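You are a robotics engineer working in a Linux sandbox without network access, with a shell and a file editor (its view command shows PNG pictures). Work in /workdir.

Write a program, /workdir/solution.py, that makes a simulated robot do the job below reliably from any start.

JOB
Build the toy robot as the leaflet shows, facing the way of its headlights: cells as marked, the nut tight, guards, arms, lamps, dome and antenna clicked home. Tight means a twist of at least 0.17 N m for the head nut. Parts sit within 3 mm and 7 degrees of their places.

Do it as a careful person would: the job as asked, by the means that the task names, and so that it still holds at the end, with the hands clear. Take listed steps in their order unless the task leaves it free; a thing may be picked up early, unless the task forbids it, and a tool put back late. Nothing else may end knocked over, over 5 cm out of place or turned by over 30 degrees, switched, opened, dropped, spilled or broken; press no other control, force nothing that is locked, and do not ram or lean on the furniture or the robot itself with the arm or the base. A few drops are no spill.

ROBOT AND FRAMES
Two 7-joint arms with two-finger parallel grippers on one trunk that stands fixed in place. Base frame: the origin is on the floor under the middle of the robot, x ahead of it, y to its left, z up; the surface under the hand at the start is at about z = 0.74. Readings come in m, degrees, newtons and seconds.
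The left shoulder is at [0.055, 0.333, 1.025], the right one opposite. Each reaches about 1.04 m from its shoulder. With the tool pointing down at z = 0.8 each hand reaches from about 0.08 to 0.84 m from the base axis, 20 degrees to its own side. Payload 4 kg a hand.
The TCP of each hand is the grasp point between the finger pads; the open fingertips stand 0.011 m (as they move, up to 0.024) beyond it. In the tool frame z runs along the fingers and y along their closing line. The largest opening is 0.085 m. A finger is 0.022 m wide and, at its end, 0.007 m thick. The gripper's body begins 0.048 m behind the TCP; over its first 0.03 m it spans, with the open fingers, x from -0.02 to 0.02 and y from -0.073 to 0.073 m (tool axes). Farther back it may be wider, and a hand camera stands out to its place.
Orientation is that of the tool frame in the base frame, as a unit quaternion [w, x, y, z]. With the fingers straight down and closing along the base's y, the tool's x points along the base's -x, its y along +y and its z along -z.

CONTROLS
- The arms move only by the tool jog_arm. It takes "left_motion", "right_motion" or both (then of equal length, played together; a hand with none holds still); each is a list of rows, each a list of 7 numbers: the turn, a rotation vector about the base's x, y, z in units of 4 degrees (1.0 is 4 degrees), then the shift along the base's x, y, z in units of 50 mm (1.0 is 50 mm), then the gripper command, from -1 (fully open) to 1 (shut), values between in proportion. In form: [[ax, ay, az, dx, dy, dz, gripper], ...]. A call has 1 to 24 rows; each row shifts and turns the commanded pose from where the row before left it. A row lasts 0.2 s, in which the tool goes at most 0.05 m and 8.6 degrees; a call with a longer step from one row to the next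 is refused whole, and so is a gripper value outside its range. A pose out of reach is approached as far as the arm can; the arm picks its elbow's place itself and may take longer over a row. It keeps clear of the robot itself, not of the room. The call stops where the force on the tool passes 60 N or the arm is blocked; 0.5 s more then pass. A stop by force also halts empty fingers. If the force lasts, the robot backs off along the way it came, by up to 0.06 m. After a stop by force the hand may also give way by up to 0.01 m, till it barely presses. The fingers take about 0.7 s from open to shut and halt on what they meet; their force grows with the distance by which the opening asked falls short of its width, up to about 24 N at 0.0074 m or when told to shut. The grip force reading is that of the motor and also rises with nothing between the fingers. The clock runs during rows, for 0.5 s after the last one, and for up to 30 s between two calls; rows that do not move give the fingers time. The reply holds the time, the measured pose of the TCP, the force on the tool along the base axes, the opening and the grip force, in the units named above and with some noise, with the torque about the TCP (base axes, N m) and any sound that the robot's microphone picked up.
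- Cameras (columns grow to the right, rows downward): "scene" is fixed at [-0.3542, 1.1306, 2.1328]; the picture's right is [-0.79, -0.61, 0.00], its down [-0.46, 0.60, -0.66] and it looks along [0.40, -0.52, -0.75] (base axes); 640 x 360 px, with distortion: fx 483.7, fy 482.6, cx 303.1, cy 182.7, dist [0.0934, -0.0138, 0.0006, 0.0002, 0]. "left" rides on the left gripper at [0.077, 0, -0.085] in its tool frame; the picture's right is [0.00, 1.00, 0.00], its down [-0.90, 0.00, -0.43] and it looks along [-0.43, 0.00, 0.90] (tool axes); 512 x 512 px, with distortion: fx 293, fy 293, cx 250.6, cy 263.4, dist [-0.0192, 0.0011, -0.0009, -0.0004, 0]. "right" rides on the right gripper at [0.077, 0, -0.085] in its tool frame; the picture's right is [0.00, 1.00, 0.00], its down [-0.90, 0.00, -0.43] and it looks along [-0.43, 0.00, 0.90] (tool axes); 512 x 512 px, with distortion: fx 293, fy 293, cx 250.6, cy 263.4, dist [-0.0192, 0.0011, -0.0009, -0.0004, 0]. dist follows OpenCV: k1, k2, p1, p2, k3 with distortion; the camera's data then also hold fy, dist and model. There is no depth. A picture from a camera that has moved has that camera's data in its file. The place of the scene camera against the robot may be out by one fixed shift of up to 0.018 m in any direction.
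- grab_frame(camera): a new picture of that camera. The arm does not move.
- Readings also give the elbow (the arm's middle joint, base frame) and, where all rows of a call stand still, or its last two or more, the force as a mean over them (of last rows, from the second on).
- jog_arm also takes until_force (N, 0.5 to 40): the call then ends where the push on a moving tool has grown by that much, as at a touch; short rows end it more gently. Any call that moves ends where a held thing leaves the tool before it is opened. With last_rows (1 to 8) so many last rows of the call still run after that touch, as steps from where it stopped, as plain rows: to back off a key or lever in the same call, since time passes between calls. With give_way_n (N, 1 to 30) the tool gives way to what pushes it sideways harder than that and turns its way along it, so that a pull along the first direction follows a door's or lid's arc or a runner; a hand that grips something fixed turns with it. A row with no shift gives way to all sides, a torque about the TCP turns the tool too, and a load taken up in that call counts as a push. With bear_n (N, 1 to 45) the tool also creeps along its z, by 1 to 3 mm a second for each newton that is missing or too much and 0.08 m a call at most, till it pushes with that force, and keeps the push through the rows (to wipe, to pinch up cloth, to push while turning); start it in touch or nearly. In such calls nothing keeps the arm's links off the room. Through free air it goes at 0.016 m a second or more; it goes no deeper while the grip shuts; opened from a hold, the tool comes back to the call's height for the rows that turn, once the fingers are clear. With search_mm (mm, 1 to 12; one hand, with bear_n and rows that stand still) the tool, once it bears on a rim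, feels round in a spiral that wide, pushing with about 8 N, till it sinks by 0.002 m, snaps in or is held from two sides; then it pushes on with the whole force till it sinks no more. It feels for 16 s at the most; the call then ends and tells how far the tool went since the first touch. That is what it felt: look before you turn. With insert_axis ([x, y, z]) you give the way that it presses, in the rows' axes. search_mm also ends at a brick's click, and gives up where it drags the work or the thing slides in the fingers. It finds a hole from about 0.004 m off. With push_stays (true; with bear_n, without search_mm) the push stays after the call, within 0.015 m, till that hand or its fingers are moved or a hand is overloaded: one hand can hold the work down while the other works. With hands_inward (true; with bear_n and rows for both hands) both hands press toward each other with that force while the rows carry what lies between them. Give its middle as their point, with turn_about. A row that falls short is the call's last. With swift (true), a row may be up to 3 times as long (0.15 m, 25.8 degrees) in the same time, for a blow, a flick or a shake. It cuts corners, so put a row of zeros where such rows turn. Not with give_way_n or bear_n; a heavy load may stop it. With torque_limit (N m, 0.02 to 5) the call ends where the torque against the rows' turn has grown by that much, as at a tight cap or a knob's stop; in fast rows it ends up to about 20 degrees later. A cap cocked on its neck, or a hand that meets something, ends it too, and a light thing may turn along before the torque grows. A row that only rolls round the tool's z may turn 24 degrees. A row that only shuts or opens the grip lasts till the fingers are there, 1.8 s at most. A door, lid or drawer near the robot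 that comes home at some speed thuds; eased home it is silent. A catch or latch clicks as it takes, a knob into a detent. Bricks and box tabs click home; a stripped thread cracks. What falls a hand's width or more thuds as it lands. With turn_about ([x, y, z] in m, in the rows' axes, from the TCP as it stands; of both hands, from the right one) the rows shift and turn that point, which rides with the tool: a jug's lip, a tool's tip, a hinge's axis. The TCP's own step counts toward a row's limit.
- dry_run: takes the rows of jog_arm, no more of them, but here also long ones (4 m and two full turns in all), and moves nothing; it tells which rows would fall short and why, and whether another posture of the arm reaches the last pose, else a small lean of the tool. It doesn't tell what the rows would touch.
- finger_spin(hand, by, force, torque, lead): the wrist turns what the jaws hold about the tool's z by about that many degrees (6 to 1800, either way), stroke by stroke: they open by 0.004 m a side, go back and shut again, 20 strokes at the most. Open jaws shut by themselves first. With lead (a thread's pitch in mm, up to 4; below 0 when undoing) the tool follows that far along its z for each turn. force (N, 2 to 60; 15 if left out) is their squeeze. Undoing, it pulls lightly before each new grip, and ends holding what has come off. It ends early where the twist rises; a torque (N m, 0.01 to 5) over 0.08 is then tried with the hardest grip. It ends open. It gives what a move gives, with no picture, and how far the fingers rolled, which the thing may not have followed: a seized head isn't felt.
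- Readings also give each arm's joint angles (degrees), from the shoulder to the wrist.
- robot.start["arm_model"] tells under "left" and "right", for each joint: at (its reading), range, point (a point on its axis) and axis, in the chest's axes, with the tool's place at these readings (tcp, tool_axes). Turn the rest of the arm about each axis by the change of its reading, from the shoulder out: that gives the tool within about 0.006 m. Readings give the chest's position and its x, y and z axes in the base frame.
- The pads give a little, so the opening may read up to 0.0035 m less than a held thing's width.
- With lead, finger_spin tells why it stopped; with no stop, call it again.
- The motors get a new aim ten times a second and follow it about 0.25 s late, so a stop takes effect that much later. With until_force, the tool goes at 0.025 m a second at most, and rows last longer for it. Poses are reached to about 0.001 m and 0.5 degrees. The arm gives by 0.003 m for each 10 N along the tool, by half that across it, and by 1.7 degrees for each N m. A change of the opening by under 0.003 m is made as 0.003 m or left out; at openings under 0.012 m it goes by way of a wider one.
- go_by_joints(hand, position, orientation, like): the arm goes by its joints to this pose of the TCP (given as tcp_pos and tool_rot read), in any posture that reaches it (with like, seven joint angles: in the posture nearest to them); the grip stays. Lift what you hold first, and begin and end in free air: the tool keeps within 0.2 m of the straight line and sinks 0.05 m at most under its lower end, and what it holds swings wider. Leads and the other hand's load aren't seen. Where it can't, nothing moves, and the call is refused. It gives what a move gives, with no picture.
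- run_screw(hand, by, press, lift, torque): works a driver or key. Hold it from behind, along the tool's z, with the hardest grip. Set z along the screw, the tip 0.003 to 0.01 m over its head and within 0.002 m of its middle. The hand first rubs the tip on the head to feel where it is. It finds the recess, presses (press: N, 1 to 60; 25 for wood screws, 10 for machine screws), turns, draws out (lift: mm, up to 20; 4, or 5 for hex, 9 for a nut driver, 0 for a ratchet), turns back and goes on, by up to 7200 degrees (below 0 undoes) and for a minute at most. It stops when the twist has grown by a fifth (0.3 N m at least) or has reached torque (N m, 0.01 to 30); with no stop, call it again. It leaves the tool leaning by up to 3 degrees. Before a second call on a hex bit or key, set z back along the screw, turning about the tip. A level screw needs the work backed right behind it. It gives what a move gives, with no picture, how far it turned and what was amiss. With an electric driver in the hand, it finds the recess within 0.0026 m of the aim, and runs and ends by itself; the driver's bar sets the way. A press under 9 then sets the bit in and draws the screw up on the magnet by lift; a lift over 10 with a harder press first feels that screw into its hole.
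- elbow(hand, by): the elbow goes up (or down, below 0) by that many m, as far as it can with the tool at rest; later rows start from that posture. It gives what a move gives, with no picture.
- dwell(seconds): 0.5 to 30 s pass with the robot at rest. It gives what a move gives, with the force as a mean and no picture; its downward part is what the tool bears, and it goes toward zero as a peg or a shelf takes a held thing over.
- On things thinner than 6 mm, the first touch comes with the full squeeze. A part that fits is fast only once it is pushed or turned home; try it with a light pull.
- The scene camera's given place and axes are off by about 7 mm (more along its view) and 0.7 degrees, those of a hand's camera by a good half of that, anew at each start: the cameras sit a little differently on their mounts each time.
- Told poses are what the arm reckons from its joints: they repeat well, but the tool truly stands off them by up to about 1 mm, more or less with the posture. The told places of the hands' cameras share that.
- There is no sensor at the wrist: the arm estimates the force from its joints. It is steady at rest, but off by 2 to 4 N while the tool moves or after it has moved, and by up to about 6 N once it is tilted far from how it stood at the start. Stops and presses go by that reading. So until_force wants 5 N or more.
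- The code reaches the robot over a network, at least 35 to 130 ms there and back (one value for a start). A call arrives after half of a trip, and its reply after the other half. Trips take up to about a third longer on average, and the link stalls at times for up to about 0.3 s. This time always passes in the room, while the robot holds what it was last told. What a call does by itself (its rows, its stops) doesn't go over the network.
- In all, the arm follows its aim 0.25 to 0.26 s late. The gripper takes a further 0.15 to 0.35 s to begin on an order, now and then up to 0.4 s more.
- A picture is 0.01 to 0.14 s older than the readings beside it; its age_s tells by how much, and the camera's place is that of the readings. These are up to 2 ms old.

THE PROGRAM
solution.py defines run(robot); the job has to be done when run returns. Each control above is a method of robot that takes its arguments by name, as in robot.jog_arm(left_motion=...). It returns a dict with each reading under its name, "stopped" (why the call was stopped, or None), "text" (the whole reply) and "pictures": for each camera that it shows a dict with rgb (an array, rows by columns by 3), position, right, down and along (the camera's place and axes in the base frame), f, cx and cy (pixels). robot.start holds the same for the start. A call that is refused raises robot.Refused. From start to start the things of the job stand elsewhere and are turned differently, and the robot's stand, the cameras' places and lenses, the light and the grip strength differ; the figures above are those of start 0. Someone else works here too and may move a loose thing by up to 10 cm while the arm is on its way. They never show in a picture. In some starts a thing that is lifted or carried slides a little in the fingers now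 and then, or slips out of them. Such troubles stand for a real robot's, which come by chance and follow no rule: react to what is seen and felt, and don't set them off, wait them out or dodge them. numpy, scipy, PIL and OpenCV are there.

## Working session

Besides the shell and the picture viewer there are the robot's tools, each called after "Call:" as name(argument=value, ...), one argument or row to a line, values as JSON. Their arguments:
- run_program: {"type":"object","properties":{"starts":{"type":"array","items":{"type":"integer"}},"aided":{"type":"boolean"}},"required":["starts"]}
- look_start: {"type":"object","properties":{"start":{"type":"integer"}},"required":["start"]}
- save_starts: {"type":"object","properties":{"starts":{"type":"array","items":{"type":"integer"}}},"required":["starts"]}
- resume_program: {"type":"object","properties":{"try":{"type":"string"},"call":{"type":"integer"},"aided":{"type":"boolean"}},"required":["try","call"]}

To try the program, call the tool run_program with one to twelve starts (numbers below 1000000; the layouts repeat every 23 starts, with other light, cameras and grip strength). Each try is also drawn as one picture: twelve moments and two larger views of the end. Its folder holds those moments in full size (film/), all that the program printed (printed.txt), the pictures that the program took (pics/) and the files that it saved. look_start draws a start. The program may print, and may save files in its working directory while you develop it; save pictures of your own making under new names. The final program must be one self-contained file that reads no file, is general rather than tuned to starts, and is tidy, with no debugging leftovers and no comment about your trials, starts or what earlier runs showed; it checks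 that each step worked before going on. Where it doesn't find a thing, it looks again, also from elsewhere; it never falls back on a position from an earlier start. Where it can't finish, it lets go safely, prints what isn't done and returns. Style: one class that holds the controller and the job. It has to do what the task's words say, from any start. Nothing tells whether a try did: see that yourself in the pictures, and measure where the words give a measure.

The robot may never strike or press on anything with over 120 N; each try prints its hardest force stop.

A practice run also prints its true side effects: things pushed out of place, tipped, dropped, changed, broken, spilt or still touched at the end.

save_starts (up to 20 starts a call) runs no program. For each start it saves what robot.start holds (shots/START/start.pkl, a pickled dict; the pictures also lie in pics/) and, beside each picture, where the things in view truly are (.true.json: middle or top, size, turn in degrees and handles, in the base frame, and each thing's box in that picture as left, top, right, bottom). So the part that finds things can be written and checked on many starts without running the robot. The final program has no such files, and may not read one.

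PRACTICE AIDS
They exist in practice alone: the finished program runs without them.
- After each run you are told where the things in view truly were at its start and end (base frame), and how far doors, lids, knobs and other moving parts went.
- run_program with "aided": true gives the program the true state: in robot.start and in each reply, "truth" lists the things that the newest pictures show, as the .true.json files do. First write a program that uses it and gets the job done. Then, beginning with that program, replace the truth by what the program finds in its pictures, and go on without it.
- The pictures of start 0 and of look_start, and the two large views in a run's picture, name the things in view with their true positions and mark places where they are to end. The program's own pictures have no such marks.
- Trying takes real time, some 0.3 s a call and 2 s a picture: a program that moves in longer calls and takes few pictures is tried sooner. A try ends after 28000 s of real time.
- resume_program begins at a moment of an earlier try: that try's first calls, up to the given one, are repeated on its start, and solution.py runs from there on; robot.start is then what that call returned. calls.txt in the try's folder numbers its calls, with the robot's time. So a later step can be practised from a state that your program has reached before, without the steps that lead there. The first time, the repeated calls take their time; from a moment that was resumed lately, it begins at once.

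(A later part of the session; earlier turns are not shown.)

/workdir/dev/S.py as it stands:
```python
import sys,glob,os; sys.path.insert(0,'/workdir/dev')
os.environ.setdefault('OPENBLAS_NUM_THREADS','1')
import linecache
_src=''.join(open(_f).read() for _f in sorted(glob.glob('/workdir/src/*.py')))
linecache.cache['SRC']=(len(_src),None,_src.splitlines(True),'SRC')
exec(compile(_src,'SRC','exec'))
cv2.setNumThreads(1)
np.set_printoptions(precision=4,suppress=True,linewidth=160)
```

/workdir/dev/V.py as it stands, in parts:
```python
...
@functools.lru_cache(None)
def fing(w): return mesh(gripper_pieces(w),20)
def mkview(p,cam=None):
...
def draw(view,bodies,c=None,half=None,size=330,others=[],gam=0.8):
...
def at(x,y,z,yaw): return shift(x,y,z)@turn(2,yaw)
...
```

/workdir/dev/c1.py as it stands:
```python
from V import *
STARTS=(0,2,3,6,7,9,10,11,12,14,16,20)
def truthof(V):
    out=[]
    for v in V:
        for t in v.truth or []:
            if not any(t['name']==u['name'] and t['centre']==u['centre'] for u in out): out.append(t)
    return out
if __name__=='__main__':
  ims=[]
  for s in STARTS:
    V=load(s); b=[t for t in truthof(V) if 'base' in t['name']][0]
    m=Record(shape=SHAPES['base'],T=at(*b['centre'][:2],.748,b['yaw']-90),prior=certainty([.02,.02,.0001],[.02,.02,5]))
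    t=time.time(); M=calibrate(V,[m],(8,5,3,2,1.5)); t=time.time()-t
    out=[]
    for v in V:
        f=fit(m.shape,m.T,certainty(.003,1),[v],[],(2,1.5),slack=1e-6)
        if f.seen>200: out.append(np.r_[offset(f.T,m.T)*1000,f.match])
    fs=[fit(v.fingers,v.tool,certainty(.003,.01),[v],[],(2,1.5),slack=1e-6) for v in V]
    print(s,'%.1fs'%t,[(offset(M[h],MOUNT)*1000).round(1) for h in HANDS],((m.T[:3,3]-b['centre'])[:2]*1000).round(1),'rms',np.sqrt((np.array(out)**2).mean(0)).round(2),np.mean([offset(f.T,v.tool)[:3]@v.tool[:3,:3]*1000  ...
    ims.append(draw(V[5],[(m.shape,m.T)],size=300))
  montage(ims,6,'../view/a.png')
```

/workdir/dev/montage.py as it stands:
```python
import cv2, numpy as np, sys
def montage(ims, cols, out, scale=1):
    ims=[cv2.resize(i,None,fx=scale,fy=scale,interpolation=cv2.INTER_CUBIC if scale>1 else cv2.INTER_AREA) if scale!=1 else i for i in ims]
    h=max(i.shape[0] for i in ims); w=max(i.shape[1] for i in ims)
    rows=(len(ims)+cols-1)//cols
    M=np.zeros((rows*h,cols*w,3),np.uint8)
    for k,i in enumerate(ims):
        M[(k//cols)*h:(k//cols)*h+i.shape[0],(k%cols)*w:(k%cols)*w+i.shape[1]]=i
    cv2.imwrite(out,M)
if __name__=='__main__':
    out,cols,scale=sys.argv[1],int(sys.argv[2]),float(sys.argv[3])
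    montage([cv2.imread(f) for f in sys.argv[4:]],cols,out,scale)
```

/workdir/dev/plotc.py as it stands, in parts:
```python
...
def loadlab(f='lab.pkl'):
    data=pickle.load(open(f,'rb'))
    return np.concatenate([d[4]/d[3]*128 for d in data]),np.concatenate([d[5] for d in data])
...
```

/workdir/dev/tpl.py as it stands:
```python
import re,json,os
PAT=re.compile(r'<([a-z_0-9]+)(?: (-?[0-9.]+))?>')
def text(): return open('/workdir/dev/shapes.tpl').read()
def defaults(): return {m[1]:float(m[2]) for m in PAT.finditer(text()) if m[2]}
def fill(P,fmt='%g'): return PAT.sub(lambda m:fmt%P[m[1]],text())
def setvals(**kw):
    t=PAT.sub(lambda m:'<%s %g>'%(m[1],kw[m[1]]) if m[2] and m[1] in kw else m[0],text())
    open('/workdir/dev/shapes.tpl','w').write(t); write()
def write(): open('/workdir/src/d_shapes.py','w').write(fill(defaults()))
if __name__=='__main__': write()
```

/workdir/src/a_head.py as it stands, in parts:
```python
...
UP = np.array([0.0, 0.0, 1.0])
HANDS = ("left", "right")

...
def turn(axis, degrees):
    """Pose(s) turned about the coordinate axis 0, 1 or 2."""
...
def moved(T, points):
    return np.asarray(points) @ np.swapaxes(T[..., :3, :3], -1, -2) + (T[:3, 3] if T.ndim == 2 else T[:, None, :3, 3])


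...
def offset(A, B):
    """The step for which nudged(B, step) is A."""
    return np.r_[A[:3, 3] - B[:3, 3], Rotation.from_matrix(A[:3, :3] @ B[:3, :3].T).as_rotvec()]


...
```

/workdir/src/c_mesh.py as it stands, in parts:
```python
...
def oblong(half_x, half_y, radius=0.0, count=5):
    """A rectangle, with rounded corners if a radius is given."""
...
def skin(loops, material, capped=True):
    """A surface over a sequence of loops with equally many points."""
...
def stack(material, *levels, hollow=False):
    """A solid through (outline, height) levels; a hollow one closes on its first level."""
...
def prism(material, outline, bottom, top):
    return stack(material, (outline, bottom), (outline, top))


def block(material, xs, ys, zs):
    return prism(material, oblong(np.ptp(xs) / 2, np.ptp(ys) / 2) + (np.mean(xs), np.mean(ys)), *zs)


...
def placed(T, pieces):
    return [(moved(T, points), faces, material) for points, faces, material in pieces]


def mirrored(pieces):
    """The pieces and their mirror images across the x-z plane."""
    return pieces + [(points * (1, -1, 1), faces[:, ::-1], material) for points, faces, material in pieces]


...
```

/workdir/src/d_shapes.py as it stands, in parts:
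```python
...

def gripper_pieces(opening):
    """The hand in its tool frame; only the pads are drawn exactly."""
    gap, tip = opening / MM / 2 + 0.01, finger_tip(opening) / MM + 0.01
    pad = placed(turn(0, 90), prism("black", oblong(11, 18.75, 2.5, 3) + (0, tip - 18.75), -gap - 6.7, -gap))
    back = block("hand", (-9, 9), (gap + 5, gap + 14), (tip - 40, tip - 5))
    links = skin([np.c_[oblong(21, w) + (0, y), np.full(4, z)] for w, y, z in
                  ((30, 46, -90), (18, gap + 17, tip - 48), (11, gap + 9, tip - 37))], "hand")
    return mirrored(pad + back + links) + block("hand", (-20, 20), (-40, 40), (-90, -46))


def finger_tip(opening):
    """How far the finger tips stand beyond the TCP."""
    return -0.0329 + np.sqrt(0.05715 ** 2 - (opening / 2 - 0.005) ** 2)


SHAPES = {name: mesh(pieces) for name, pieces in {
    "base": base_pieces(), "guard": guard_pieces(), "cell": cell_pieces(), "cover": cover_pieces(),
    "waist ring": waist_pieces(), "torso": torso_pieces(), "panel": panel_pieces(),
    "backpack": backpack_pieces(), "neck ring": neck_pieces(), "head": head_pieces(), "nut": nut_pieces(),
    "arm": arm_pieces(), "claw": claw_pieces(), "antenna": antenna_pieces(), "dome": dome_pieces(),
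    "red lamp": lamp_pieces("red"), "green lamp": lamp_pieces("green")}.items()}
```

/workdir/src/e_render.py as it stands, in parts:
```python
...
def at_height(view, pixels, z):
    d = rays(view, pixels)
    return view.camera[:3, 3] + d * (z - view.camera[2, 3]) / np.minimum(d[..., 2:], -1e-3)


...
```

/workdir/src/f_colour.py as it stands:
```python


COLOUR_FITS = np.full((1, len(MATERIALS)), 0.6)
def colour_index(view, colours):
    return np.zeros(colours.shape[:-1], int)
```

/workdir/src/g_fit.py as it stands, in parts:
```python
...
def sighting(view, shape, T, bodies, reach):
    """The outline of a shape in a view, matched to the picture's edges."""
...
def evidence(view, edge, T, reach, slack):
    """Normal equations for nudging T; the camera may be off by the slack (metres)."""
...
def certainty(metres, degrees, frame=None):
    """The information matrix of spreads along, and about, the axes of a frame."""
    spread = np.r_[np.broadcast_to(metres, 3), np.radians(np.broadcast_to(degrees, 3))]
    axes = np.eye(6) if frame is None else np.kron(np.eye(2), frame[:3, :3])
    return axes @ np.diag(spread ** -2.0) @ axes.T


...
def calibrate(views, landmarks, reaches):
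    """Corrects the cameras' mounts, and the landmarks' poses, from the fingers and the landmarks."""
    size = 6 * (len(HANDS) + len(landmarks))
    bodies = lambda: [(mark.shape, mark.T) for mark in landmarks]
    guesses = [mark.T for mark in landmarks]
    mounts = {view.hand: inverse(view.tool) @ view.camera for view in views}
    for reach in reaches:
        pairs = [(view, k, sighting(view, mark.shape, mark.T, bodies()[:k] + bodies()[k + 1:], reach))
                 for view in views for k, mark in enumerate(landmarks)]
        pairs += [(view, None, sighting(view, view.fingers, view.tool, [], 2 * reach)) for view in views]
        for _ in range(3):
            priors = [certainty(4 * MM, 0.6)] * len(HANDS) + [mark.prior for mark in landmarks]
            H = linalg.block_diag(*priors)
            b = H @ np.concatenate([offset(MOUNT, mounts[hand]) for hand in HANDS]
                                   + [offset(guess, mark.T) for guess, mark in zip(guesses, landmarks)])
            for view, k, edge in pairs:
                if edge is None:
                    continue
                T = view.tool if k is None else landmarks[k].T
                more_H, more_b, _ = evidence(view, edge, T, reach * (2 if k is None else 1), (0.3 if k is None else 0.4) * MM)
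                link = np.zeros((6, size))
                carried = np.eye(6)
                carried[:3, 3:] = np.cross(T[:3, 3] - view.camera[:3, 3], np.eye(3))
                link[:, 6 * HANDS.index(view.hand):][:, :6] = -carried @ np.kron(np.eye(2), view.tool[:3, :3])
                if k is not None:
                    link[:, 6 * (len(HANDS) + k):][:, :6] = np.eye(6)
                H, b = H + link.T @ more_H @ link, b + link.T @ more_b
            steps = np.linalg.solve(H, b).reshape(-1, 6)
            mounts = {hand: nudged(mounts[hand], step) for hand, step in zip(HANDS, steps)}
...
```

View /workdir/view/a.png

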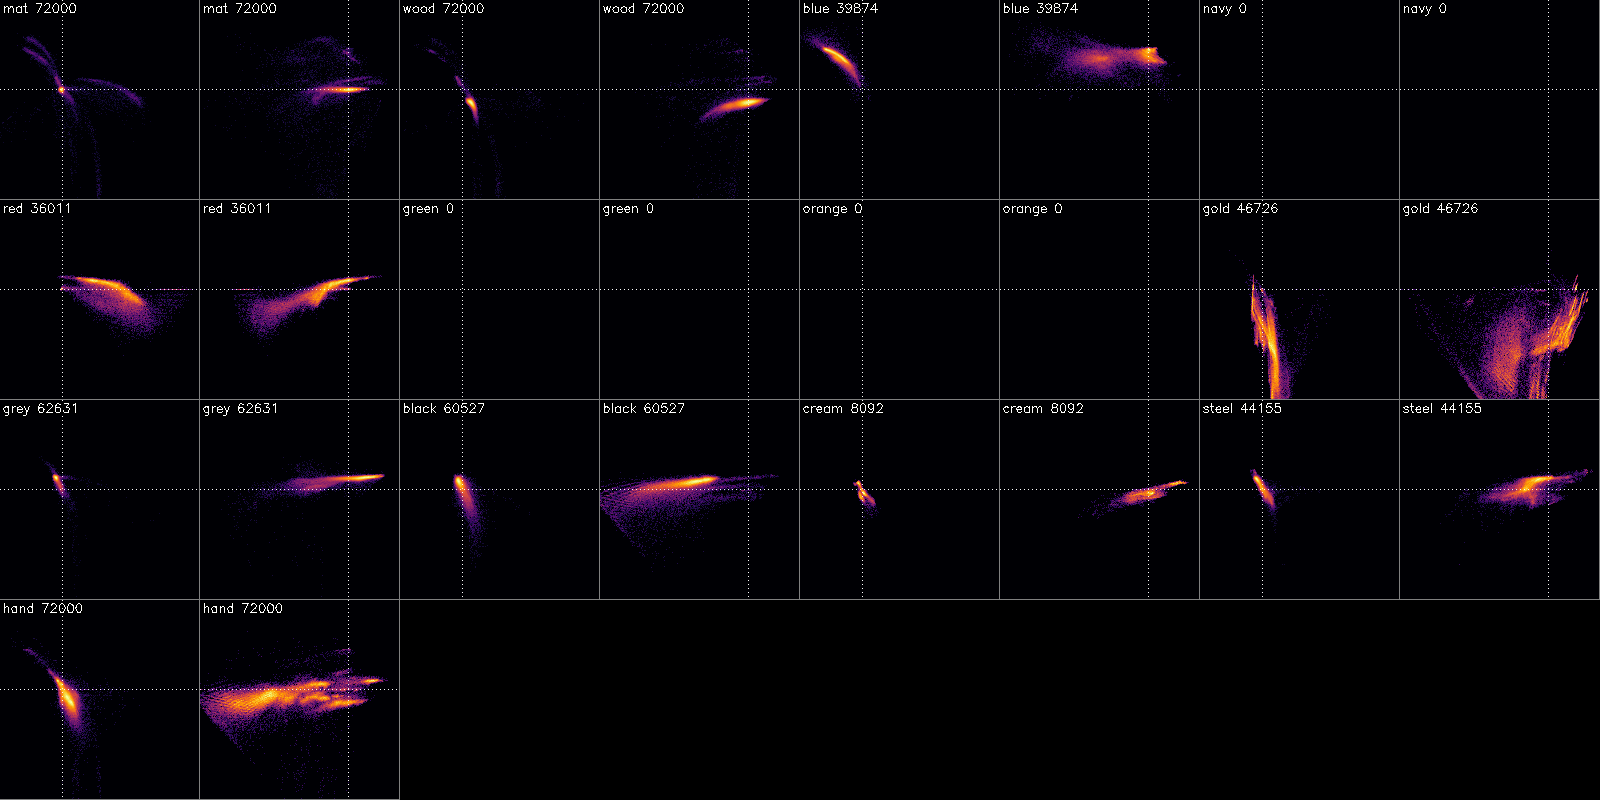

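```bash
cd /workdir/dev; cat > gmm.py <<'E'
from V import *
def feats(c):
    s=c.sum(-1)+45.; return np.stack([300*(c[...,0]-c[...,1])/s,300*(c[...,2]-c[...,1])/s,100*np.log(s/429)],-1)
def gmm(F,K,floor=(1.6,1.6,14),it=40,out=0.03):
    rng=np.random.default_rng(0); F=F[rng.permutation(len(F))[:12000]]
    o=np.argsort(F[:,2]); R=np.zeros((len(F),K))
    for k,ix in enumerate(np.array_split(o,K)): R[ix,k]=1
    R*=(np.linalg.norm((F-np.median(F,0))/(np.percentile(abs(F-np.median(F,0)),70,axis=0)+floor),axis=1)<4)[:,None]
    for _ in range(it):
        w=R.sum(0)/R.sum(); mu=R.T@F/R.sum(0)[:,None]
        C=[((F-mu[k]).T*R[:,k])@(F-mu[k])/R[:,k].sum()+np.diag(floor)**2 for k in range(K)]
        D=np.stack([w[k]*np.exp(-.5*np.sum((F-mu[k])@np.linalg.inv(C[k])*(F-mu[k]),1))/np.sqrt(np.linalg.det(C[k]))/15.75 for k in range(K)],1)
        R=D/(D.sum(1,keepdims=True)+out/3e6)
    return w,mu,C
def table(C,L,Ks,outs={}):
    lines=[]
    for name,K in Ks.items():
        w,mu,Cv=gmm(feats(C[L==MATERIAL[name]]),K,out=outs.get(name,3)); rows=[]
        for k in np.argsort(mu[:,2]):
            c=Cv[k]; p=[2,1,0]; l=np.linalg.cholesky(c[np.ix_(p,p)])
            rows.append('(%d, %s)'%(max(1,round(100*w[k])),', '.join('%g'%(round(x,1)+0 if abs(x)<10 else round(x)) for x in np.r_[mu[k][p],l[np.tril_indices(3)]])))
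        lines.append('    "%s": [%s],'%(name,(',\n'+' '*(9+len(name))).join(rows)))
    return '\n'.join(lines)
def write(tab):
    s=open('/workdir/dev/colour.tpl').read().replace('@TABLE@',tab); open('/workdir/src/f_colour.py','w').write(s)
if __name__=='__main__':
    from plotc import loadlab
    from c1 import STARTS
    C,L=loadlab(); data=pickle.load(open('lab.pkl','rb')); X=[];Y=[]
    for s in STARTS:
        for v in load(s):
            w=[d[3] for d in data if d[0]==s and d[1]==v.hand][0]; c=v.image/w*128; f=feats(c)
            for name,m in (('green',(f[...,0]<-45)&(f[...,1]<-15)&(f[...,2]>-110)),('orange',(f[...,0]>50)&(f[...,1]<-50)&(f[...,2]>-90)),('navy',(f[...,1]>85)&(f[...,0]>-42)&(f[...,2]>-110))):
                m=ndimage.binary_erosion(m); X.append(c[m]); Y+=[MATERIAL[name]]*m.sum()
    C=np.concatenate([C]+X); L=np.r_[L,Y]; print(np.bincount(L))
    write(table(C,L,dict(mat=2,wood=2,blue=3,navy=2,red=3,green=2,orange=2,gold=4,grey=3,black=3,cream=2,steel=2),dict(mat=60,wood=30)))
E
cat > colour.tpl <<'E'


# ---------------------------------------------------------------- colours

# Each material's shades against the mat: share; mean brightness, blueness, redness; their spread (Cholesky).
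SHADES = {
@TABLE@
}
COLOUR_STEPS = 56


def colour_tables():
    """For every colour and material: how well the two agree, and the log odds against the bare bench."""
    steps = 400 * ((np.arange(COLOUR_STEPS) + 0.5) / COLOUR_STEPS) ** 2
    r, g, b = (c.ravel() for c in np.meshgrid(steps, steps, steps, indexing="ij"))
    total = r + g + b + 45
    tone = np.c_[100 * np.log(total / 429), 300 * (b - g) / total, 300 * (r - g) / total]
    density = np.full((len(tone), len(MATERIALS)), 2e-8, np.float32)
    for name, shades in SHADES.items():
        for share, *numbers in shades:
            spread = np.zeros((3, 3))
            spread[np.tril_indices(3)] = numbers[3:]
            far = np.sum(((tone - numbers[:3]) @ np.linalg.inv(spread).T) ** 2, axis=1)
            density[:, MATERIAL[name]] += share / 1400 / np.linalg.det(spread) * (1 + far / 8) ** -5.5
    fits = density / (density + 0.15 * density.max(1, keepdims=True) + 1e-7)
    fits[:, MATERIAL["other"]] = 1
    bench = 0.6 * density[:, [MATERIAL["mat"]]] + 0.4 * density[:, [MATERIAL["wood"]]]
    return fits, np.clip(np.log(density / (bench + 0.03 * density.max(1, keepdims=True) + 1e-7)), -3, 3)


COLOUR_FITS, COLOUR_ODDS = colour_tables()


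def colour_index(view, colours):
    """Rows of the colour tables for colours from a view."""
    level = np.sqrt(np.maximum(colours, 0) * (128 / 400 / view.white).astype(np.float32)) * COLOUR_STEPS
    return np.minimum(level.astype(int), COLOUR_STEPS - 1) @ (COLOUR_STEPS ** 2, COLOUR_STEPS, 1)


def whiteness(views):
    """The colour of the mat in a camera's views."""
    pixels = np.mgrid[4:508:6, 4:316:6].reshape(2, -1).T
    colours = []
    for view in views:
        x, y, _ = at_height(view, pixels, MAT_TOP).T
        colours.append(view.image[pixels[:, 1], pixels[:, 0]][(x > 0.2) & (x < 0.75) & (np.abs(y - 0.1) < 0.55)])
    colours = np.concatenate(colours) + 1.0
    tints = np.log(colours[:, ::2] / colours[:, 1:2])
    tint = np.array([0.145, -0.29])
    for width in (0.07, 0.05, 0.03, 0.03):
        weight = np.exp(-0.5 * np.sum(((tints - tint) / width) ** 2, axis=1)) * (colours[:, 1] > 60)
        tint = weight @ tints / weight.sum()
    return np.exp([tint[0], 0, tint[1]]) * (weight @ colours[:, 1] / weight.sum())
E
sed -i 's/^HANDS = ("left", "right")/HANDS = ("left", "right")\nTABLE_TOP, MAT_TOP = 0.740, 0.748/' ../src/a_head.py
python gmm.py; sed -n 5,40p ../src/f_colour.py
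cat >> V.py <<'E'
_load=load
def load(s,run='008'):
    V=_load(s,run)
    for h in HANDS:
        w=whiteness([v for v in V if v.hand==h])
        for v in V:
            if v.hand==h: v.white=w
    return V
PAL=np.array([(255,0,255),(110,130,140),(60,110,170),(255,140,40),(140,0,0),(0,0,255),(0,200,0),(0,128,255),(0,230,255),(220,220,220),(0,0,0),(190,255,220),(130,90,130),(40,40,40)],np.uint8)
def classes(v):
    F=COLOUR_FITS[colour_index(v,v.image)].copy(); F[...,0]=.3; return PAL[F.argmax(-1)]
E
python c1.py; python -c "
from V import *
ims=[]
for s,i in ((0,7),(11,4),(3,9)):
    v=load(s)[i]; ims+=[v.image[::-1,::-1,::-1],classes(v)[::-1,::-1]]
montage(ims[::2]+ims[1::2],3,'../view/b.png')"
```

```text
[    0 72000 72000 39874  3229 36011  8504 34450 46726 62631 60527  8092 44155 72000]
# Each material's shades against the mat: share; mean brightness, blueness, redness; their spread (Cholesky).
SHADES = {
    "mat": [(35, -0.8, -0.1, -0.8, 17, 0.1, 2.1, -0.2, 0, 2),
            (65, -0.8, -0.1, -0.8, 17, 0.1, 2.1, -0.2, 0, 2)],
    "wood": [(8, -7.6, -18, 15, 20, 1.3, 2.9, -1.5, -1.2, 2.6),
             (92, -3.2, -17, 14, 18, 0.8, 2.7, -1.2, -1, 2.6)],
    "blue": [(30, -75, 49, -24, 23, 0.4, 9.4, 0, -4.9, 3.3),
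             (45, -3.8, 54, -24, 20, -1.2, 7.1, 0.8, -4.2, 2.4),
             (25, -2.4, 66, -33, 17, 0.5, 3.3, -0.4, -1.7, 2.4)],
    "navy": [(41, -33, 89, -31, 18, 0.2, 2.4, 0.6, -0.1, 2.4),
             (59, -33, 89, -31, 18, 0.2, 2.4, 0.6, -0.1, 2.4)],
    "red": [(7, -96, -14, 95, 29, 3.2, 4.1, -8.9, -4.7, 17),
            (38, -48, -4.6, 102, 20, 2, 4.2, -3.8, -8.4, 9.1),
            (55, -16, 7.5, 61, 21, 2.7, 3.5, -12, -9.7, 11)],
    "green": [(62, -55, -68, -93, 21, 1.4, 5, -1.6, 4.3, 5.9),
              (38, -37, -56, -83, 23, 7.4, 10, 6.2, 10, 3.9)],
    "orange": [(13, -51, -62, 65, 27, -1.4, 4.4, -0.7, -1.2, 3.2),
               (87, -35, -75, 69, 21, -1.9, 5.2, -0.8, -1.2, 3)],
    "gold": [(34, -61, -71, 24, 23, 3, 14, -1.5, -3.3, 3.3),
             (4, -45, -63, 20, 29, 0.7, 17, -1.7, -3.1, 3.2),
             (36, -8.9, -71, 17, 25, 8, 16, -3, -2.1, 2.9),
             (26, 30, -43, -3, 18, 6.1, 13, -3.2, -4.4, 5.3)],
    "grey": [(8, -51, 7.1, -3.6, 24, 0.7, 5.1, 0, -1.6, 2.4),
             (11, 12, 17, -7.7, 27, 1.2, 2.4, -0.6, -0.3, 2),
             (80, 19, 18, -8, 22, 0.8, 2.3, -0.5, -0.2, 2)],
    "black": [(4, -140, -9.2, 5.4, 36, 1.8, 6.2, -0.6, -2.3, 3.6),
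              (10, -136, -1.4, 2.4, 32, 1.2, 5, -1, -0.6, 3.5),
              (86, -86, 10, -3.5, 27, 2.6, 3.6, -1.4, -0.4, 2.6)],
    "cream": [(51, -6.4, -8, 1.5, 21, 1, 3.8, -1.8, 0.1, 3.9),
              (49, 18, 2.3, -1.3, 28, 5.7, 4.4, -3.2, -1.8, 2.5)],
    "steel": [(21, -40, -6.6, 6.8, 25, -0.2, 5.6, 0.8, -3.3, 3.6),
              (79, -22, 10, -4, 21, 3.4, 5.8, -1.8, -2.6, 2.5)],
}
COLOUR_STEPS = 56


0 0.6s [array([-2.1,  1.7,  8.5, -4.4,  1.6,  2.9]), array([ 0.9,  0.7, -5.4,  1.9,  2.4, -6.7])] [0.8 0.6] rms [0.42 0.43 1.01 5.58 2.74 1.41 0.81] [-0.52  0.08  0.86]
2 0.5s [array([-1.6,  0.8,  6.6, -2.3, -1.6, -1.7]), array([ 2.2, -0.7, -1.6, -4.9,  5.2, -1.9])] [-1.  -0.7] rms [0.62 0.9  1.84 3.96 5.24 3.18 0.78] [0.05 0.01 0.2 ]
3 0.5s [array([ 3.4,  2.8, -6.4, -0.6,  0.7,  1.4]), array([ 1.4,  1.3, -0.4, -0.9, -0.2, -8.4])] [-0.2 -0.2] rms [0.48 0.49 0.43 2.61 1.91 1.73 0.78] [-0.04  0.02  0.2 ]
6 0.5s [array([ -0.5,   0.7,   5.7,  19.6, -10.1,   6.4]), array([-6. , -0.6,  4.9,  5.2,  1.9,  1. ])] [-1.4 -0.7] rms [0.49 0.41 1.83 4.47 7.14 3.14 0.8 ] [ 0.27  0.11 -0.11]
7 0.5s [array([-1.1, -1.1, -2.8,  3. , -5.7, -6.6]), array([-0.2,  1.8, -0.1,  4.5, -3.9, -5. ])] [0.3 0.7] rms [0.22 0.37 0.82 1.19 1.09 0.68 0.8 ] [-0.14 -0.07  0.32]
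9 0.5s [array([ -0.9,  -3.3,  11.7, -12. ,   6.8, -12. ]), array([ -2.5,   0.3,  -1. ,  10.9,  25.7, -17.4])] [-0.1 -0.3] rms [ 0.77  0.89  1.62 11.65  7.58  2.74  0.66] [ 0.19 -0.19 -0.25]
10 0.5s [array([-0.4, -2.7, -2.4,  2.2, 11.8, -1.7]), array([ 0.3, -1.3,  2.2,  5. ,  2.5,  0.6])] [-0.2 -0.3] rms [0.3  0.51 1.02 3.93 6.18 1.27 0.76] [-0.1  -0.02  0.29]
11 0.5s [array([ 4.8, -1. , -8.8, -6.3,  2.1,  1.5]), array([ 2.7, -2. , -2.7, -4.8, -7. , -1.3])] [ 0.  -0.4] rms [0.24 0.5  0.84 2.09 2.13 1.34 0.78] [-0.02 -0.01  0.19]
12 0.5s [array([ 5.1, -0.6, -8. , -5.7,  0.2,  4.7]), array([-5.2, -1. ,  3.5, 11.4, 31.4, -2.7])] [ 0.7 -0.8] rms [0.4  0.51 2.35 5.49 5.19 2.79 0.78] [ 0.36 -0.25 -0.39]
14 0.5s [array([ 1.2, -5.2,  4.1, -1.1, -4.7, -6.9]), array([-2.9,  2.7, -2.9, -6.1,  2.8, -6.3])] [ 0.6 -0.8] rms [0.45 0.31 0.65 1.97 2.31 0.89 0.8 ] [-0.21  0.03  0.45]
16 0.6s [array([ 2.8,  1.4,  2.8,  1.8, -1.7, -5.2]), array([ 1.1, -2.6, -7.4,  0. ,  4. , -4. ])] [ 0.9 -0.3] rms [0.29 0.37 0.62 1.57 2.02 0.88 0.79] [-0.31 -0.03  0.54]
20 0.5s [array([ 0. ,  1.1,  0.1,  7.7, -0.9, -1.2]), array([-1.4, -0. ,  2. , -4.9, -1.2,  3. ])] [-0.5  0.9] rms [0.62 0.42 0.68 1.38 2.09 1.11 0.75] [-0.06 -0.01  0.28]
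```

View /workdir/view/b.png

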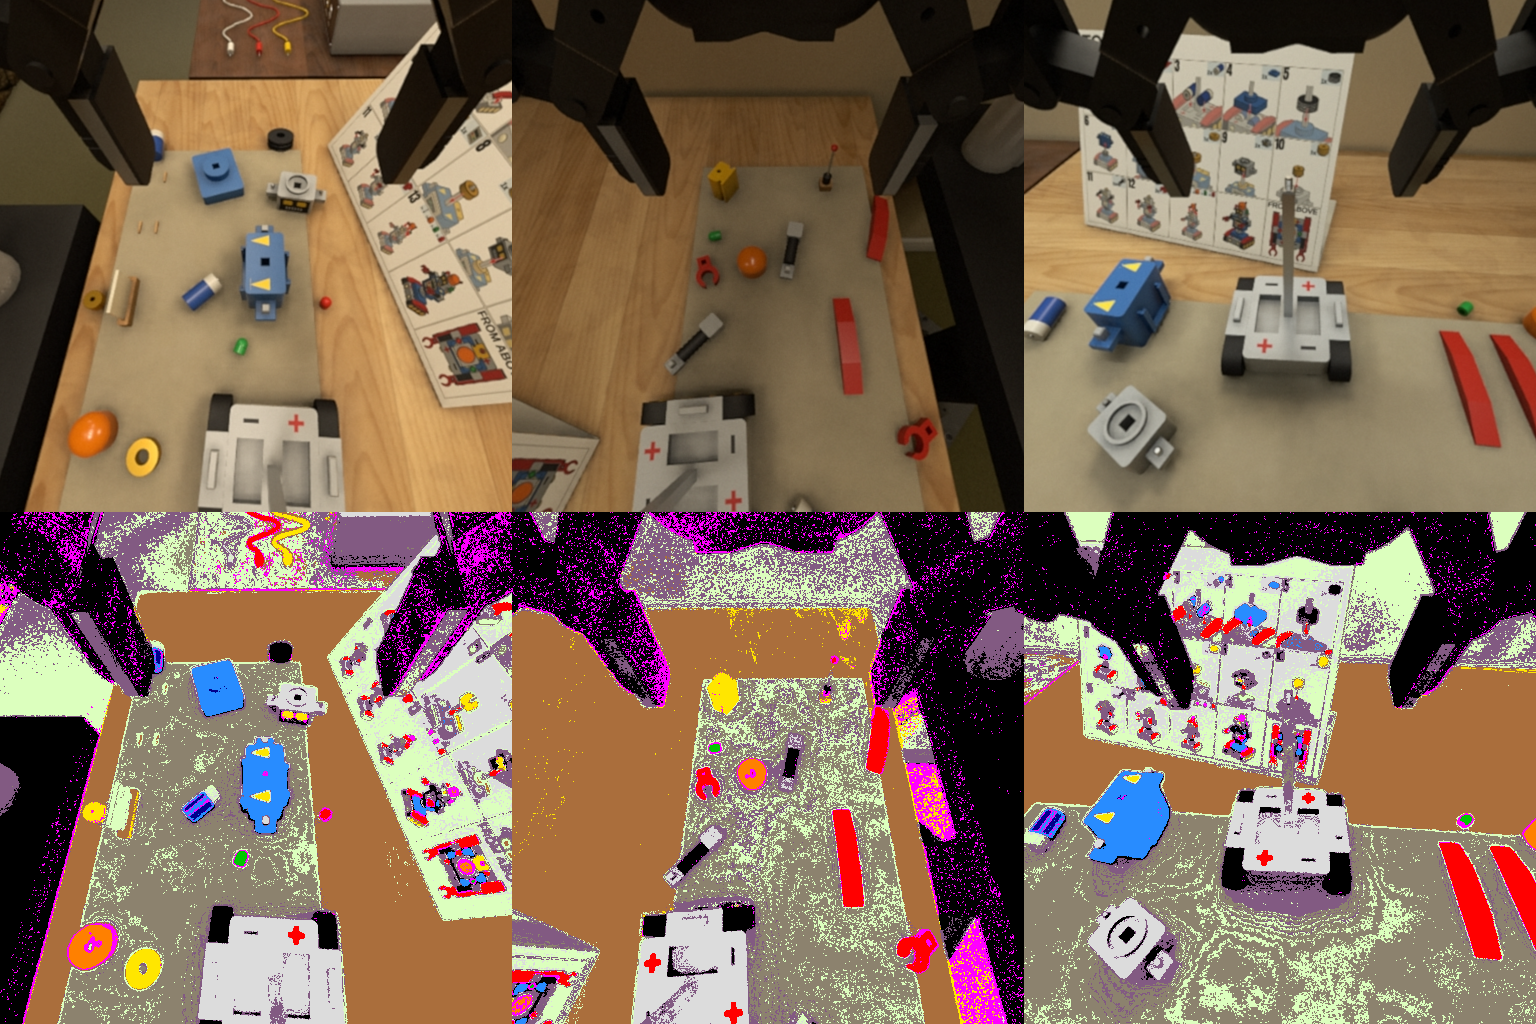

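```bash
cd /workdir/dev; python - <<'E'
s=open('colour.tpl').read()
i=s.index('COLOUR_STEPS = 56'); j=s.index('    density = np.full')
s=s[:i]+'''TONE_LOW, TONE_STEP, TONE_COUNT = np.array([-230, -130, -120]), np.array([12, 2.5, 2.5]), (28, 100, 108)


def colour_tables():
    """For every tone and material: how well the two agree, and the log odds against the bare bench."""
    tone = TONE_LOW + TONE_STEP * (np.indices(TONE_COUNT).reshape(3, -1).T + 0.5)
'''+s[j:]
i=s.index('    level = np.sqrt'); j=s.index('def whiteness')
s=s[:i]+'''    r, g, b = np.moveaxis(colours * (128 / view.white).astype(np.float32), -1, 0)
    total = r + g + b + 45
    tone = (100 * np.log(total / 429), 300 * (b - g) / total, 300 * (r - g) / total)
    return np.ravel_multi_index([((t - low) / step).astype(int) for t, low, step in zip(tone, TONE_LOW, TONE_STEP)],
                                TONE_COUNT, mode="clip")


'''+s[j:]
open('colour.tpl','w').write(s)
s=open('c1.py').read()
s=s.replace("M=calibrate(V,[m],(8,5,3,2,1.5))","calibrate(V,[],(16,12,8,5,3)); M=calibrate(V,[m],(8,6,4,3,2,1.5))")
open('c1.py','w').write(s)
E
python gmm.py; python c1.py
```

```text
[    0 72000 72000 39874  3229 36011  8504 34450 46726 62631 60527  8092 44155 72000]
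0 1.0s [array([-2.1,  1.5,  8.5, -4.7,  1.8,  1.6]), array([ -8. ,   0.8, -15.4,   5.9, 107.4,  -4. ])] [0.9 0.4] rms [0.35 0.52 1.95 6.13 5.77 3.1  0.58] [-0.07 -0.01  0.14]
2 0.9s [array([ -5.7,  -3.3,   3.6, -21.1,  49.3, -26.2]), array([-3.7,  0.4, -6.1,  2.5, 73.9,  3. ])] [-2.2 -0.8] rms [0.85 0.63 1.64 3.38 7.43 8.09 0.26] [ 0.08 -0.02 -0.05]
3 1.0s [array([ -3.9,   0.5, -11.8, -13.4,  82. ,  -8.9]), array([ -8.2,   0.7,  -7.1,  -5.5, 106.3, -11.2])] [3. 1.] rms [0.88 0.53 2.01 2.89 8.07 5.45 0.22] [ 0.14  0.02 -0.2 ]
6 0.9s [array([ -9.8,  -6.3,   4.3,  -9.7,  59.9, -17.6]), array([-10.6,  -3.4,   1.4, -12.8,  62.9, -14. ])] [2.4 2.2] rms [ 0.6   0.82  3.23  4.9  10.17  9.58  0.23] [ 0.13 -0.   -0.12]
7 1.0s [array([-1.1, -1. , -2.8,  3. , -5.8, -6.1]), array([-9.1,  0.9, -6.4, -0.2, 95.4, -9.2])] [0.2 0.8] rms [0.93 0.64 1.72 3.66 2.39 4.25 0.54] [-0.01 -0.23  0.25]
9 0.9s [array([ -4.9,  -6.3,   8.5, -28.4,  57.3, -27.9]), array([ 4.4, -0.8, -3.6, -1.1, 15.8,  5.9])] [0.6 0.2] rms [0.88 0.73 1.68 4.25 4.29 3.7  0.45] [ 0.17 -0.08  0.17]
10 0.9s [array([ -3.4,  -4.5,  -4.8,  -5.8,  47.8, -12.3]), array([-5.8, -2.6, -2.3, -1.9, 76.9, -5.3])] [0.8 0.7] rms [0.6  0.89 2.37 7.57 6.78 4.33 0.22] [-0.08  0.03  0.16]
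11 1.0s [array([ -2.6,  -3.6, -14.1, -20. ,  80.8,  -9.3]), array([-6.3, -1.7, -9.4, -2.8, 93.1, -1.5])] [-1.6 -0.2] rms [0.88 0.78 1.97 5.19 4.34 9.06 0.23] [ 0.29  0.07 -0.25]
12 1.0s [array([ 5. , -0.3, -8.2, -4.6,  1.6,  7.2]), array([-3.1,  0.2,  4.1, 19.9, 78.7, 24.7])] [ 0.2 -1.9] rms [0.83 0.62 1.28 3.38 4.77 4.77 0.61] [ 0.05  0.08 -0.06]
14 0.9s [array([ -3.1,  -7.8,   0.8, -14.5,  46.4, -20.9]), array([-11.3,   2.2,  -8.4,  -9.4,  95.9,  -8.7])] [-0.4  0.4] rms [0.7  1.13 1.21 3.91 5.92 9.21 0.29] [ 0.07 -0.    0.18]
16 1.0s [array([ 2.8,  1.3,  2.7,  1.8, -1.1, -5.8]), array([ -7.6,  -2.5, -13.4,   0.2,  96.2,  -3.8])] [ 0.9 -0.7] rms [0.38 0.41 0.75 4.14 4.72 3.52 0.58] [-0.07  0.09  0.06]
20 0.9s [array([ -4.1,  -0.9,  -3.1,  -4.9,  51.8, -10.9]), array([-9.9, -0.2, -3.9, -6.3, 97.3,  2.2])] [1.3 1.9] rms [0.45 0.54 1.09 3.43 5.66 6.4  0.22] [ 0.05  0.04 -0.11]
```

```bash
cd /workdir/dev; python - <<'E'
from c1 import *
ims=[]
for s in (16,7):
    V=load(s); b=[t for t in truthof(V) if 'base' in t['name']][0]
    m=Record(shape=SHAPES['base'],T=at(*b['centre'][:2],.748,b['yaw']-90),prior=certainty([.02,.02,.0001],[.02,.02,5]))
    M=calibrate(V,[m],(8,6,4,3,2,1.5))
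    for v in (V[9],V[4]):
      for sg in (1,-1):
        c=moved(v.tool,[0,sg*.048,-.005])
        im=draw(v,[(v.fingers,v.tool)],c=c,half=.034,size=400,gam=.45); ims.append(im)
montage(ims,4,'../view/a.png')
E
```

```text
(no output)
```

View /workdir/view/a.png

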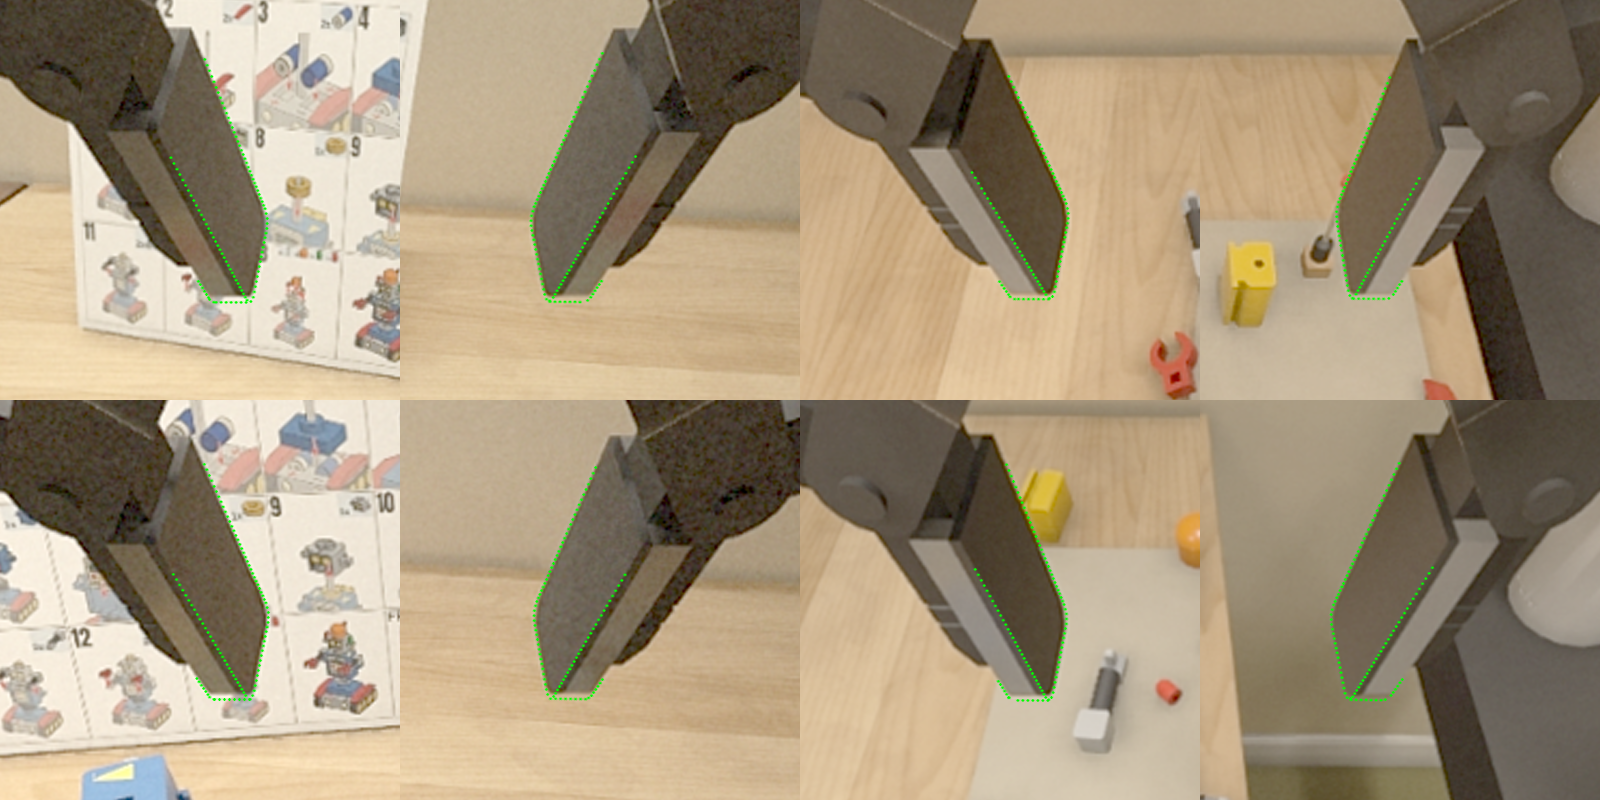

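```bash
cd /workdir/dev; grep -n "def gripper_pieces" -A10 shapes.tpl; python - <<'E'
s=open('shapes.tpl').read()
i=s.index('def gripper_pieces'); j=s.index('def finger_tip')
s=s[:i]+'''def finger_pieces(opening):
    """The hand in its tool frame; only the faces of the pads are drawn exactly."""
    gap, tip = opening / MM / 2, finger_tip(opening) / MM
    face = oblong(<p_x 11>, 18.75, <p_r 2.5>, 3) + (0, tip - <p_t 18.75>)
    pad = placed(turn(0, 90), prism("black", face, -gap - 0.2, -gap) + prism("hand", face, -gap - 6.9, -gap - 0.2))
    back = block("hand", (-9, 9), (gap + 5, gap + 14), (tip - 40, tip - 5))
    links = skin([np.c_[oblong(21, w) + (0, y), np.full(4, z)] for w, y, z in
                  ((30, 46, -90), (18, gap + 17, tip - 48), (11, gap + 9, tip - 37))], "hand")
    return mirrored(pad + back + links) + block("hand", (-20, 20), (-40, 40), (-90, -46))


'''+s[j:]
open('shapes.tpl','w').write(s)
s=open('../src/g_fit.py').read()
s=s.replace("""                more_H, more_b, _ = evidence(view, edge, T, reach * (2 if k is None else 1), (0.3 if k is None else 0.4) * MM)
""","""                more_H, more_b, _ = evidence(view, edge, T, reach, (0.4 if k is not None else 0.5) * MM)
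""").replace("sighting(view, view.fingers, view.tool, [], 2 * reach)","sighting(view, view.fingers, view.tool, [], reach)")
open('../src/g_fit.py','w').write(s)
E
python tpl.py; sed -i 's/gripper_pieces/finger_pieces/' V.py; sed -i 's/(16,12,8,5,3)/(28,20,12,6,3)/' c1.py; python c1.py
```

```text
143:def gripper_pieces(opening):
144-    """The hand in its tool frame; only the pads are drawn exactly."""
145-    gap, tip = opening / MM / 2 + <q_gap 0.01>, finger_tip(opening) / MM + <q_tip 0.01>
146-    pad = placed(turn(0, 90), prism("black", oblong(<q_x 11>, 18.75, 2.5, 3) + (0, tip - 18.75), -gap - <q_t 6.7>, -gap))
147-    back = block("hand", (-9, 9), (gap + 5, gap + 14), (tip - 40, tip - 5))
148-    links = skin([np.c_[oblong(21, w) + (0, y), np.full(4, z)] for w, y, z in
149-                  ((30, 46, -90), (18, gap + 17, tip - 48), (11, gap + 9, tip - 37))], "hand")
150-    return mirrored(pad + back + links) + block("hand", (-20, 20), (-40, 40), (-90, -46))
151-
152-
153-def finger_tip(opening):
0 1.0s [array([-2.1,  2.1,  8.7, -4.2,  1.2,  4.6]), array([ 2.3,  0.1, -7.9,  1.6, -0.3, -6.6])] [0.3 0.7] rms [0.38 0.42 0.95 5.51 2.26 0.94 0.81] [-0.36 -0.05  0.82]
2 1.0s [array([-1.5,  0.6,  6.8, -2.1, -2.3, -3.1]), array([ 2.4, -1.1, -1.5, -6.3,  3.5, -3.8])] [-0.6 -0.5] rms [0.59 0.69 1.65 2.47 4.37 3.03 0.78] [-0.52 -0.14  0.92]
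3 1.0s [array([ 3.2,  2.9, -6.3,  0.4,  0. ,  2.4]), array([ 1.7,  1.3, -0.3, -1.3, -1.3, -8.9])] [-0.1 -0.3] rms [0.45 0.47 0.54 1.08 1.45 1.96 0.78] [-0.78 -0.05  1.  ]
6 0.8s [array([-5. , -3.3,  8.1,  8.6, -0.1, -0.2]), array([-5.7, -0.8,  4.9,  3.6,  0.5, -0.7])] [-0.9 -0.2] rms [0.19 0.24 0.55 1.88 1.27 0.5  0.81] [-0.34 -0.09  0.75]
7 1.0s [array([-1.1, -0.9, -2.6,  3.5, -6.6, -6.1]), array([-0.1,  1.8,  0.1,  4.4, -4.8, -5. ])] [0.4 0.8] rms [0.22 0.31 0.85 0.7  1.16 0.7  0.79] [-0.77 -0.36  1.14]
9 0.9s [array([-0.7, -2.7, 11.9, -8.4,  6. , -6.4]), array([ 5.1, -2.1, -2.7, -5.9,  6.6, -3.5])] [ 0.9 -1.1] rms [0.34 0.55 1.72 1.2  1.76 1.32 0.8 ] [-0.36  0.01  0.74]
10 0.9s [array([-0.4, -2.8, -2.2,  2.6, 10.8, -1.6]), array([ 0.3, -1.3,  2.6,  4.6,  1.8,  0.5])] [-0.1 -0.2] rms [0.27 0.42 1.   4.73 5.14 1.32 0.76] [-0.48 -0.08  0.87]
11 0.9s [array([ 4.7, -0.9, -8.8, -5.6,  1.8,  2. ]), array([ 2.7, -2.1, -2.4, -5.3, -7.8, -1.7])] [ 0.2 -0.4] rms [0.35 0.41 0.67 1.73 2.58 1.53 0.78] [-0.38  0.01  0.55]
12 0.9s [array([ 5.1, -0.4, -8. , -4.7, -0.2,  6.7]), array([ 2.4, -3.3,  8.9,  2.6,  7.7,  6.2])] [ 0.7 -1.1] rms [0.29 0.27 0.69 1.85 1.94 0.42 0.8 ] [-0.44 -0.1   0.62]
14 0.9s [array([ 1.3, -5.1,  4.3, -0.9, -5.4, -6. ]), array([-2.9,  2.6, -2.8, -6.4,  2.3, -6.3])] [ 0.6 -0.8] rms [0.35 0.25 0.55 2.08 2.11 0.88 0.8 ] [-0.29  0.12  0.57]
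16 0.9s [array([ 2.8,  1.5,  2.8,  2.1, -2.2, -5.3]), array([ 1.1, -2.7, -7.3,  0.1,  3.1, -4.2])] [ 1.  -0.3] rms [0.29 0.26 0.6  1.01 2.2  0.99 0.79] [-0.55 -0.01  0.85]
20 0.8s [array([ 0.2,  1.2,  0.2,  8.5, -2. , -0.3]), array([-1.1,  0.4,  2.6, -5.2, -2.7,  6. ])] [-0.2  0.6] rms [0.54 0.38 0.51 1.29 1.94 1.9  0.76] [-0.42  0.06  1.11]
```

```bash
cd /workdir/dev; sed -i 's|gap, tip = opening / MM / 2, finger_tip|gap, tip = opening / MM / 2 - 0.3, finger_tip|' shapes.tpl; python tpl.py; python - <<'E'
from c1 import *
ims=[]
for s in (0,2,9,10):
    V=load(s); b=[t for t in truthof(V) if 'base' in t['name']][0]
    m=Record(shape=SHAPES['base'],T=at(*b['centre'][:2],.748,b['yaw']-90),prior=certainty([.02,.02,.0001],[.02,.02,5]))
    calibrate(V,[],(28,20,12,6,3)); M=calibrate(V,[m],(8,6,4,3,2,1.5))
    for i,v in enumerate(V):
        f=fit(m.shape,m.T,certainty(.003,1),[v],[],(2,1.5),slack=1e-6)
        if f.seen>100: print(s,i,v.name,v.hand,f.seen,round(f.match,2),(offset(f.T,m.T)*1000).round(1),(np.sqrt(np.diag(np.linalg.inv(f.information)))*1000).round(1))
    if s in (0,9): ims+=[draw(V[i],[(m.shape,m.T)],size=520,gam=.6) for i in (6,8,9)]
montage(ims,3,'../view/a.png')
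E
```

```text
0 0 start left 634 0.74 [ 0.5 -0.5 -0.3 -1.2  0.6 -1. ] [0.2 0.5 0.7 4.1 2.2 2.3]
0 1 start right 650 0.75 [ 0.   0.3  0.9  3.3 -2.2 -0.1] [0.2 0.3 0.6 1.8 1.8 2.2]
0 4 survey right 591 0.89 [-0.9  0.3  0.1  7.5 -0.6 -0.5] [0.1 0.3 0.5 5.9 1.2 1.3]
0 5 base right 564 0.86 [-0.5 -0.   0.3  1.3  0.3 -0.7] [0.1 0.1 0.5 1.5 1.1 1.7]
0 6 base right 728 0.78 [-0.2  0.2  1.2  0.9 -1.8 -0.3] [0.2 0.1 0.3 0.9 2.2 1.6]
0 7 survey left 528 0.86 [  0.4  -0.5  -1.1 -11.5  -3.3   1.6] [0.1 0.2 0.4 5.7 2.3 1.4]
0 8 base left 607 0.83 [ 0.2  0.1 -0.3 -0.8  0.3  0.9] [0.1 0.1 0.4 1.3 1.  1.6]
0 9 base left 751 0.77 [ 0.3 -0.1  1.   0.4 -3.8  1.4] [0.2 0.1 0.3 0.8 2.1 1.6]
2 0 start left 586 0.76 [-0.3  0.3  0.1 -0.5  1.5  1.5] [0.4 0.4 0.6 2.8 3.  2.3]
2 1 start right 296 0.66 [-0.6 -1.   1.1  0.4 -3.9 -7.6] [0.8 0.6 1.  5.3 6.2 3.8]
2 4 survey right 422 0.68 [-0.7 -0.4  2.4  7.8  4.2  3.4] [0.7 0.3 1.  4.1 5.2 1.9]
2 5 base right 670 0.85 [ 0.2 -0.4  0.1  1.5 -0.6 -2. ] [0.2 0.1 0.4 0.6 1.6 1.5]
2 6 base right 596 0.8 [ 0.3 -0.5 -0.1  0.4  0.9 -1. ] [0.2 0.1 0.4 0.9 2.6 1.8]
2 7 survey left 686 0.82 [ 0.1  1.4 -0.3 -1.1 -1.3 -0. ] [0.3 0.1 0.5 1.2 3.2 1.4]
2 8 base left 607 0.79 [ 0.   0.7  0.4 -0.2 -0.4  0.7] [0.1 0.1 0.4 1.4 1.  1.7]
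2 9 base left 611 0.84 [-0.   0.3 -0.4  0.1  0.4  0.1] [0.2 0.1 0.3 0.9 2.3 1.7]
9 1 start right 515 0.73 [-0.2 -0.7  1.8  0.3 -1.2 -2.3] [0.5 0.4 0.7 3.9 4.6 2.6]
9 4 survey right 454 0.77 [ 0.4  0.4  2.5  2.1 -2.3  0.6] [0.3 0.2 0.6 4.4 5.2 1.9]
9 5 base right 578 0.86 [ 0.1  0.6  1.1  1.3 -1.   0.4] [0.1 0.1 0.4 1.2 1.4 1.6]
9 6 base right 629 0.78 [-0.  -0.3  1.1 -0.1 -0.9 -0. ] [0.2 0.1 0.4 0.9 2.4 2. ]
9 7 survey left 679 0.83 [-0.7  0.5  0.1  0.5  3.1 -0.1] [0.1 0.1 0.4 0.8 1.1 1.3]
9 8 base left 656 0.75 [ 0.1  0.3 -0.1 -3.7 -1.9  0. ] [0.1 0.1 0.4 1.2 1.  1.5]
9 9 base left 651 0.82 [-0.7 -0.5  0.4 -2.3  0.6  0.3] [0.2 0.1 0.3 0.8 2.2 1.8]
10 0 start left 702 0.75 [ 0.   0.2 -0.  -3.6  0.7  1.4] [0.1 0.4 0.6 3.7 1.5 1.6]
10 1 start right 649 0.74 [ 0.2 -0.5  0.8  1.6  1.1 -1.1] [0.1 0.5 0.6 3.9 2.7 1.8]
10 4 survey right 515 0.85 [ 0.6 -0.3  0.6 -1.2 -3.1 -1.1] [0.1 0.1 0.5 1.9 1.3 1.4]
10 5 base right 664 0.75 [-0.1 -0.   1.   2.5 -0.1 -1.2] [0.1 0.1 0.4 1.3 1.  1.6]
10 6 base right 666 0.77 [-0.1 -0.4  0.2 -0.7  0.5 -1.2] [0.2 0.1 0.3 0.8 2.3 1.8]
10 7 survey left 242 0.7 [-1.   0.  -0.9 -9.4 16.1 -3. ] [0.4 0.4 1.3 6.1 7.  2.6]
10 8 base left 587 0.8 [ 0.3  0.1 -0.1 -1.9 -1.8  0.7] [0.1 0.1 0.4 1.4 1.  1.7]
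10 9 base left 646 0.74 [ 0.3 -0.1  0.1  0.1 -3.7  1.4] [0.2 0.1 0.4 1.  2.4 1.8]
```

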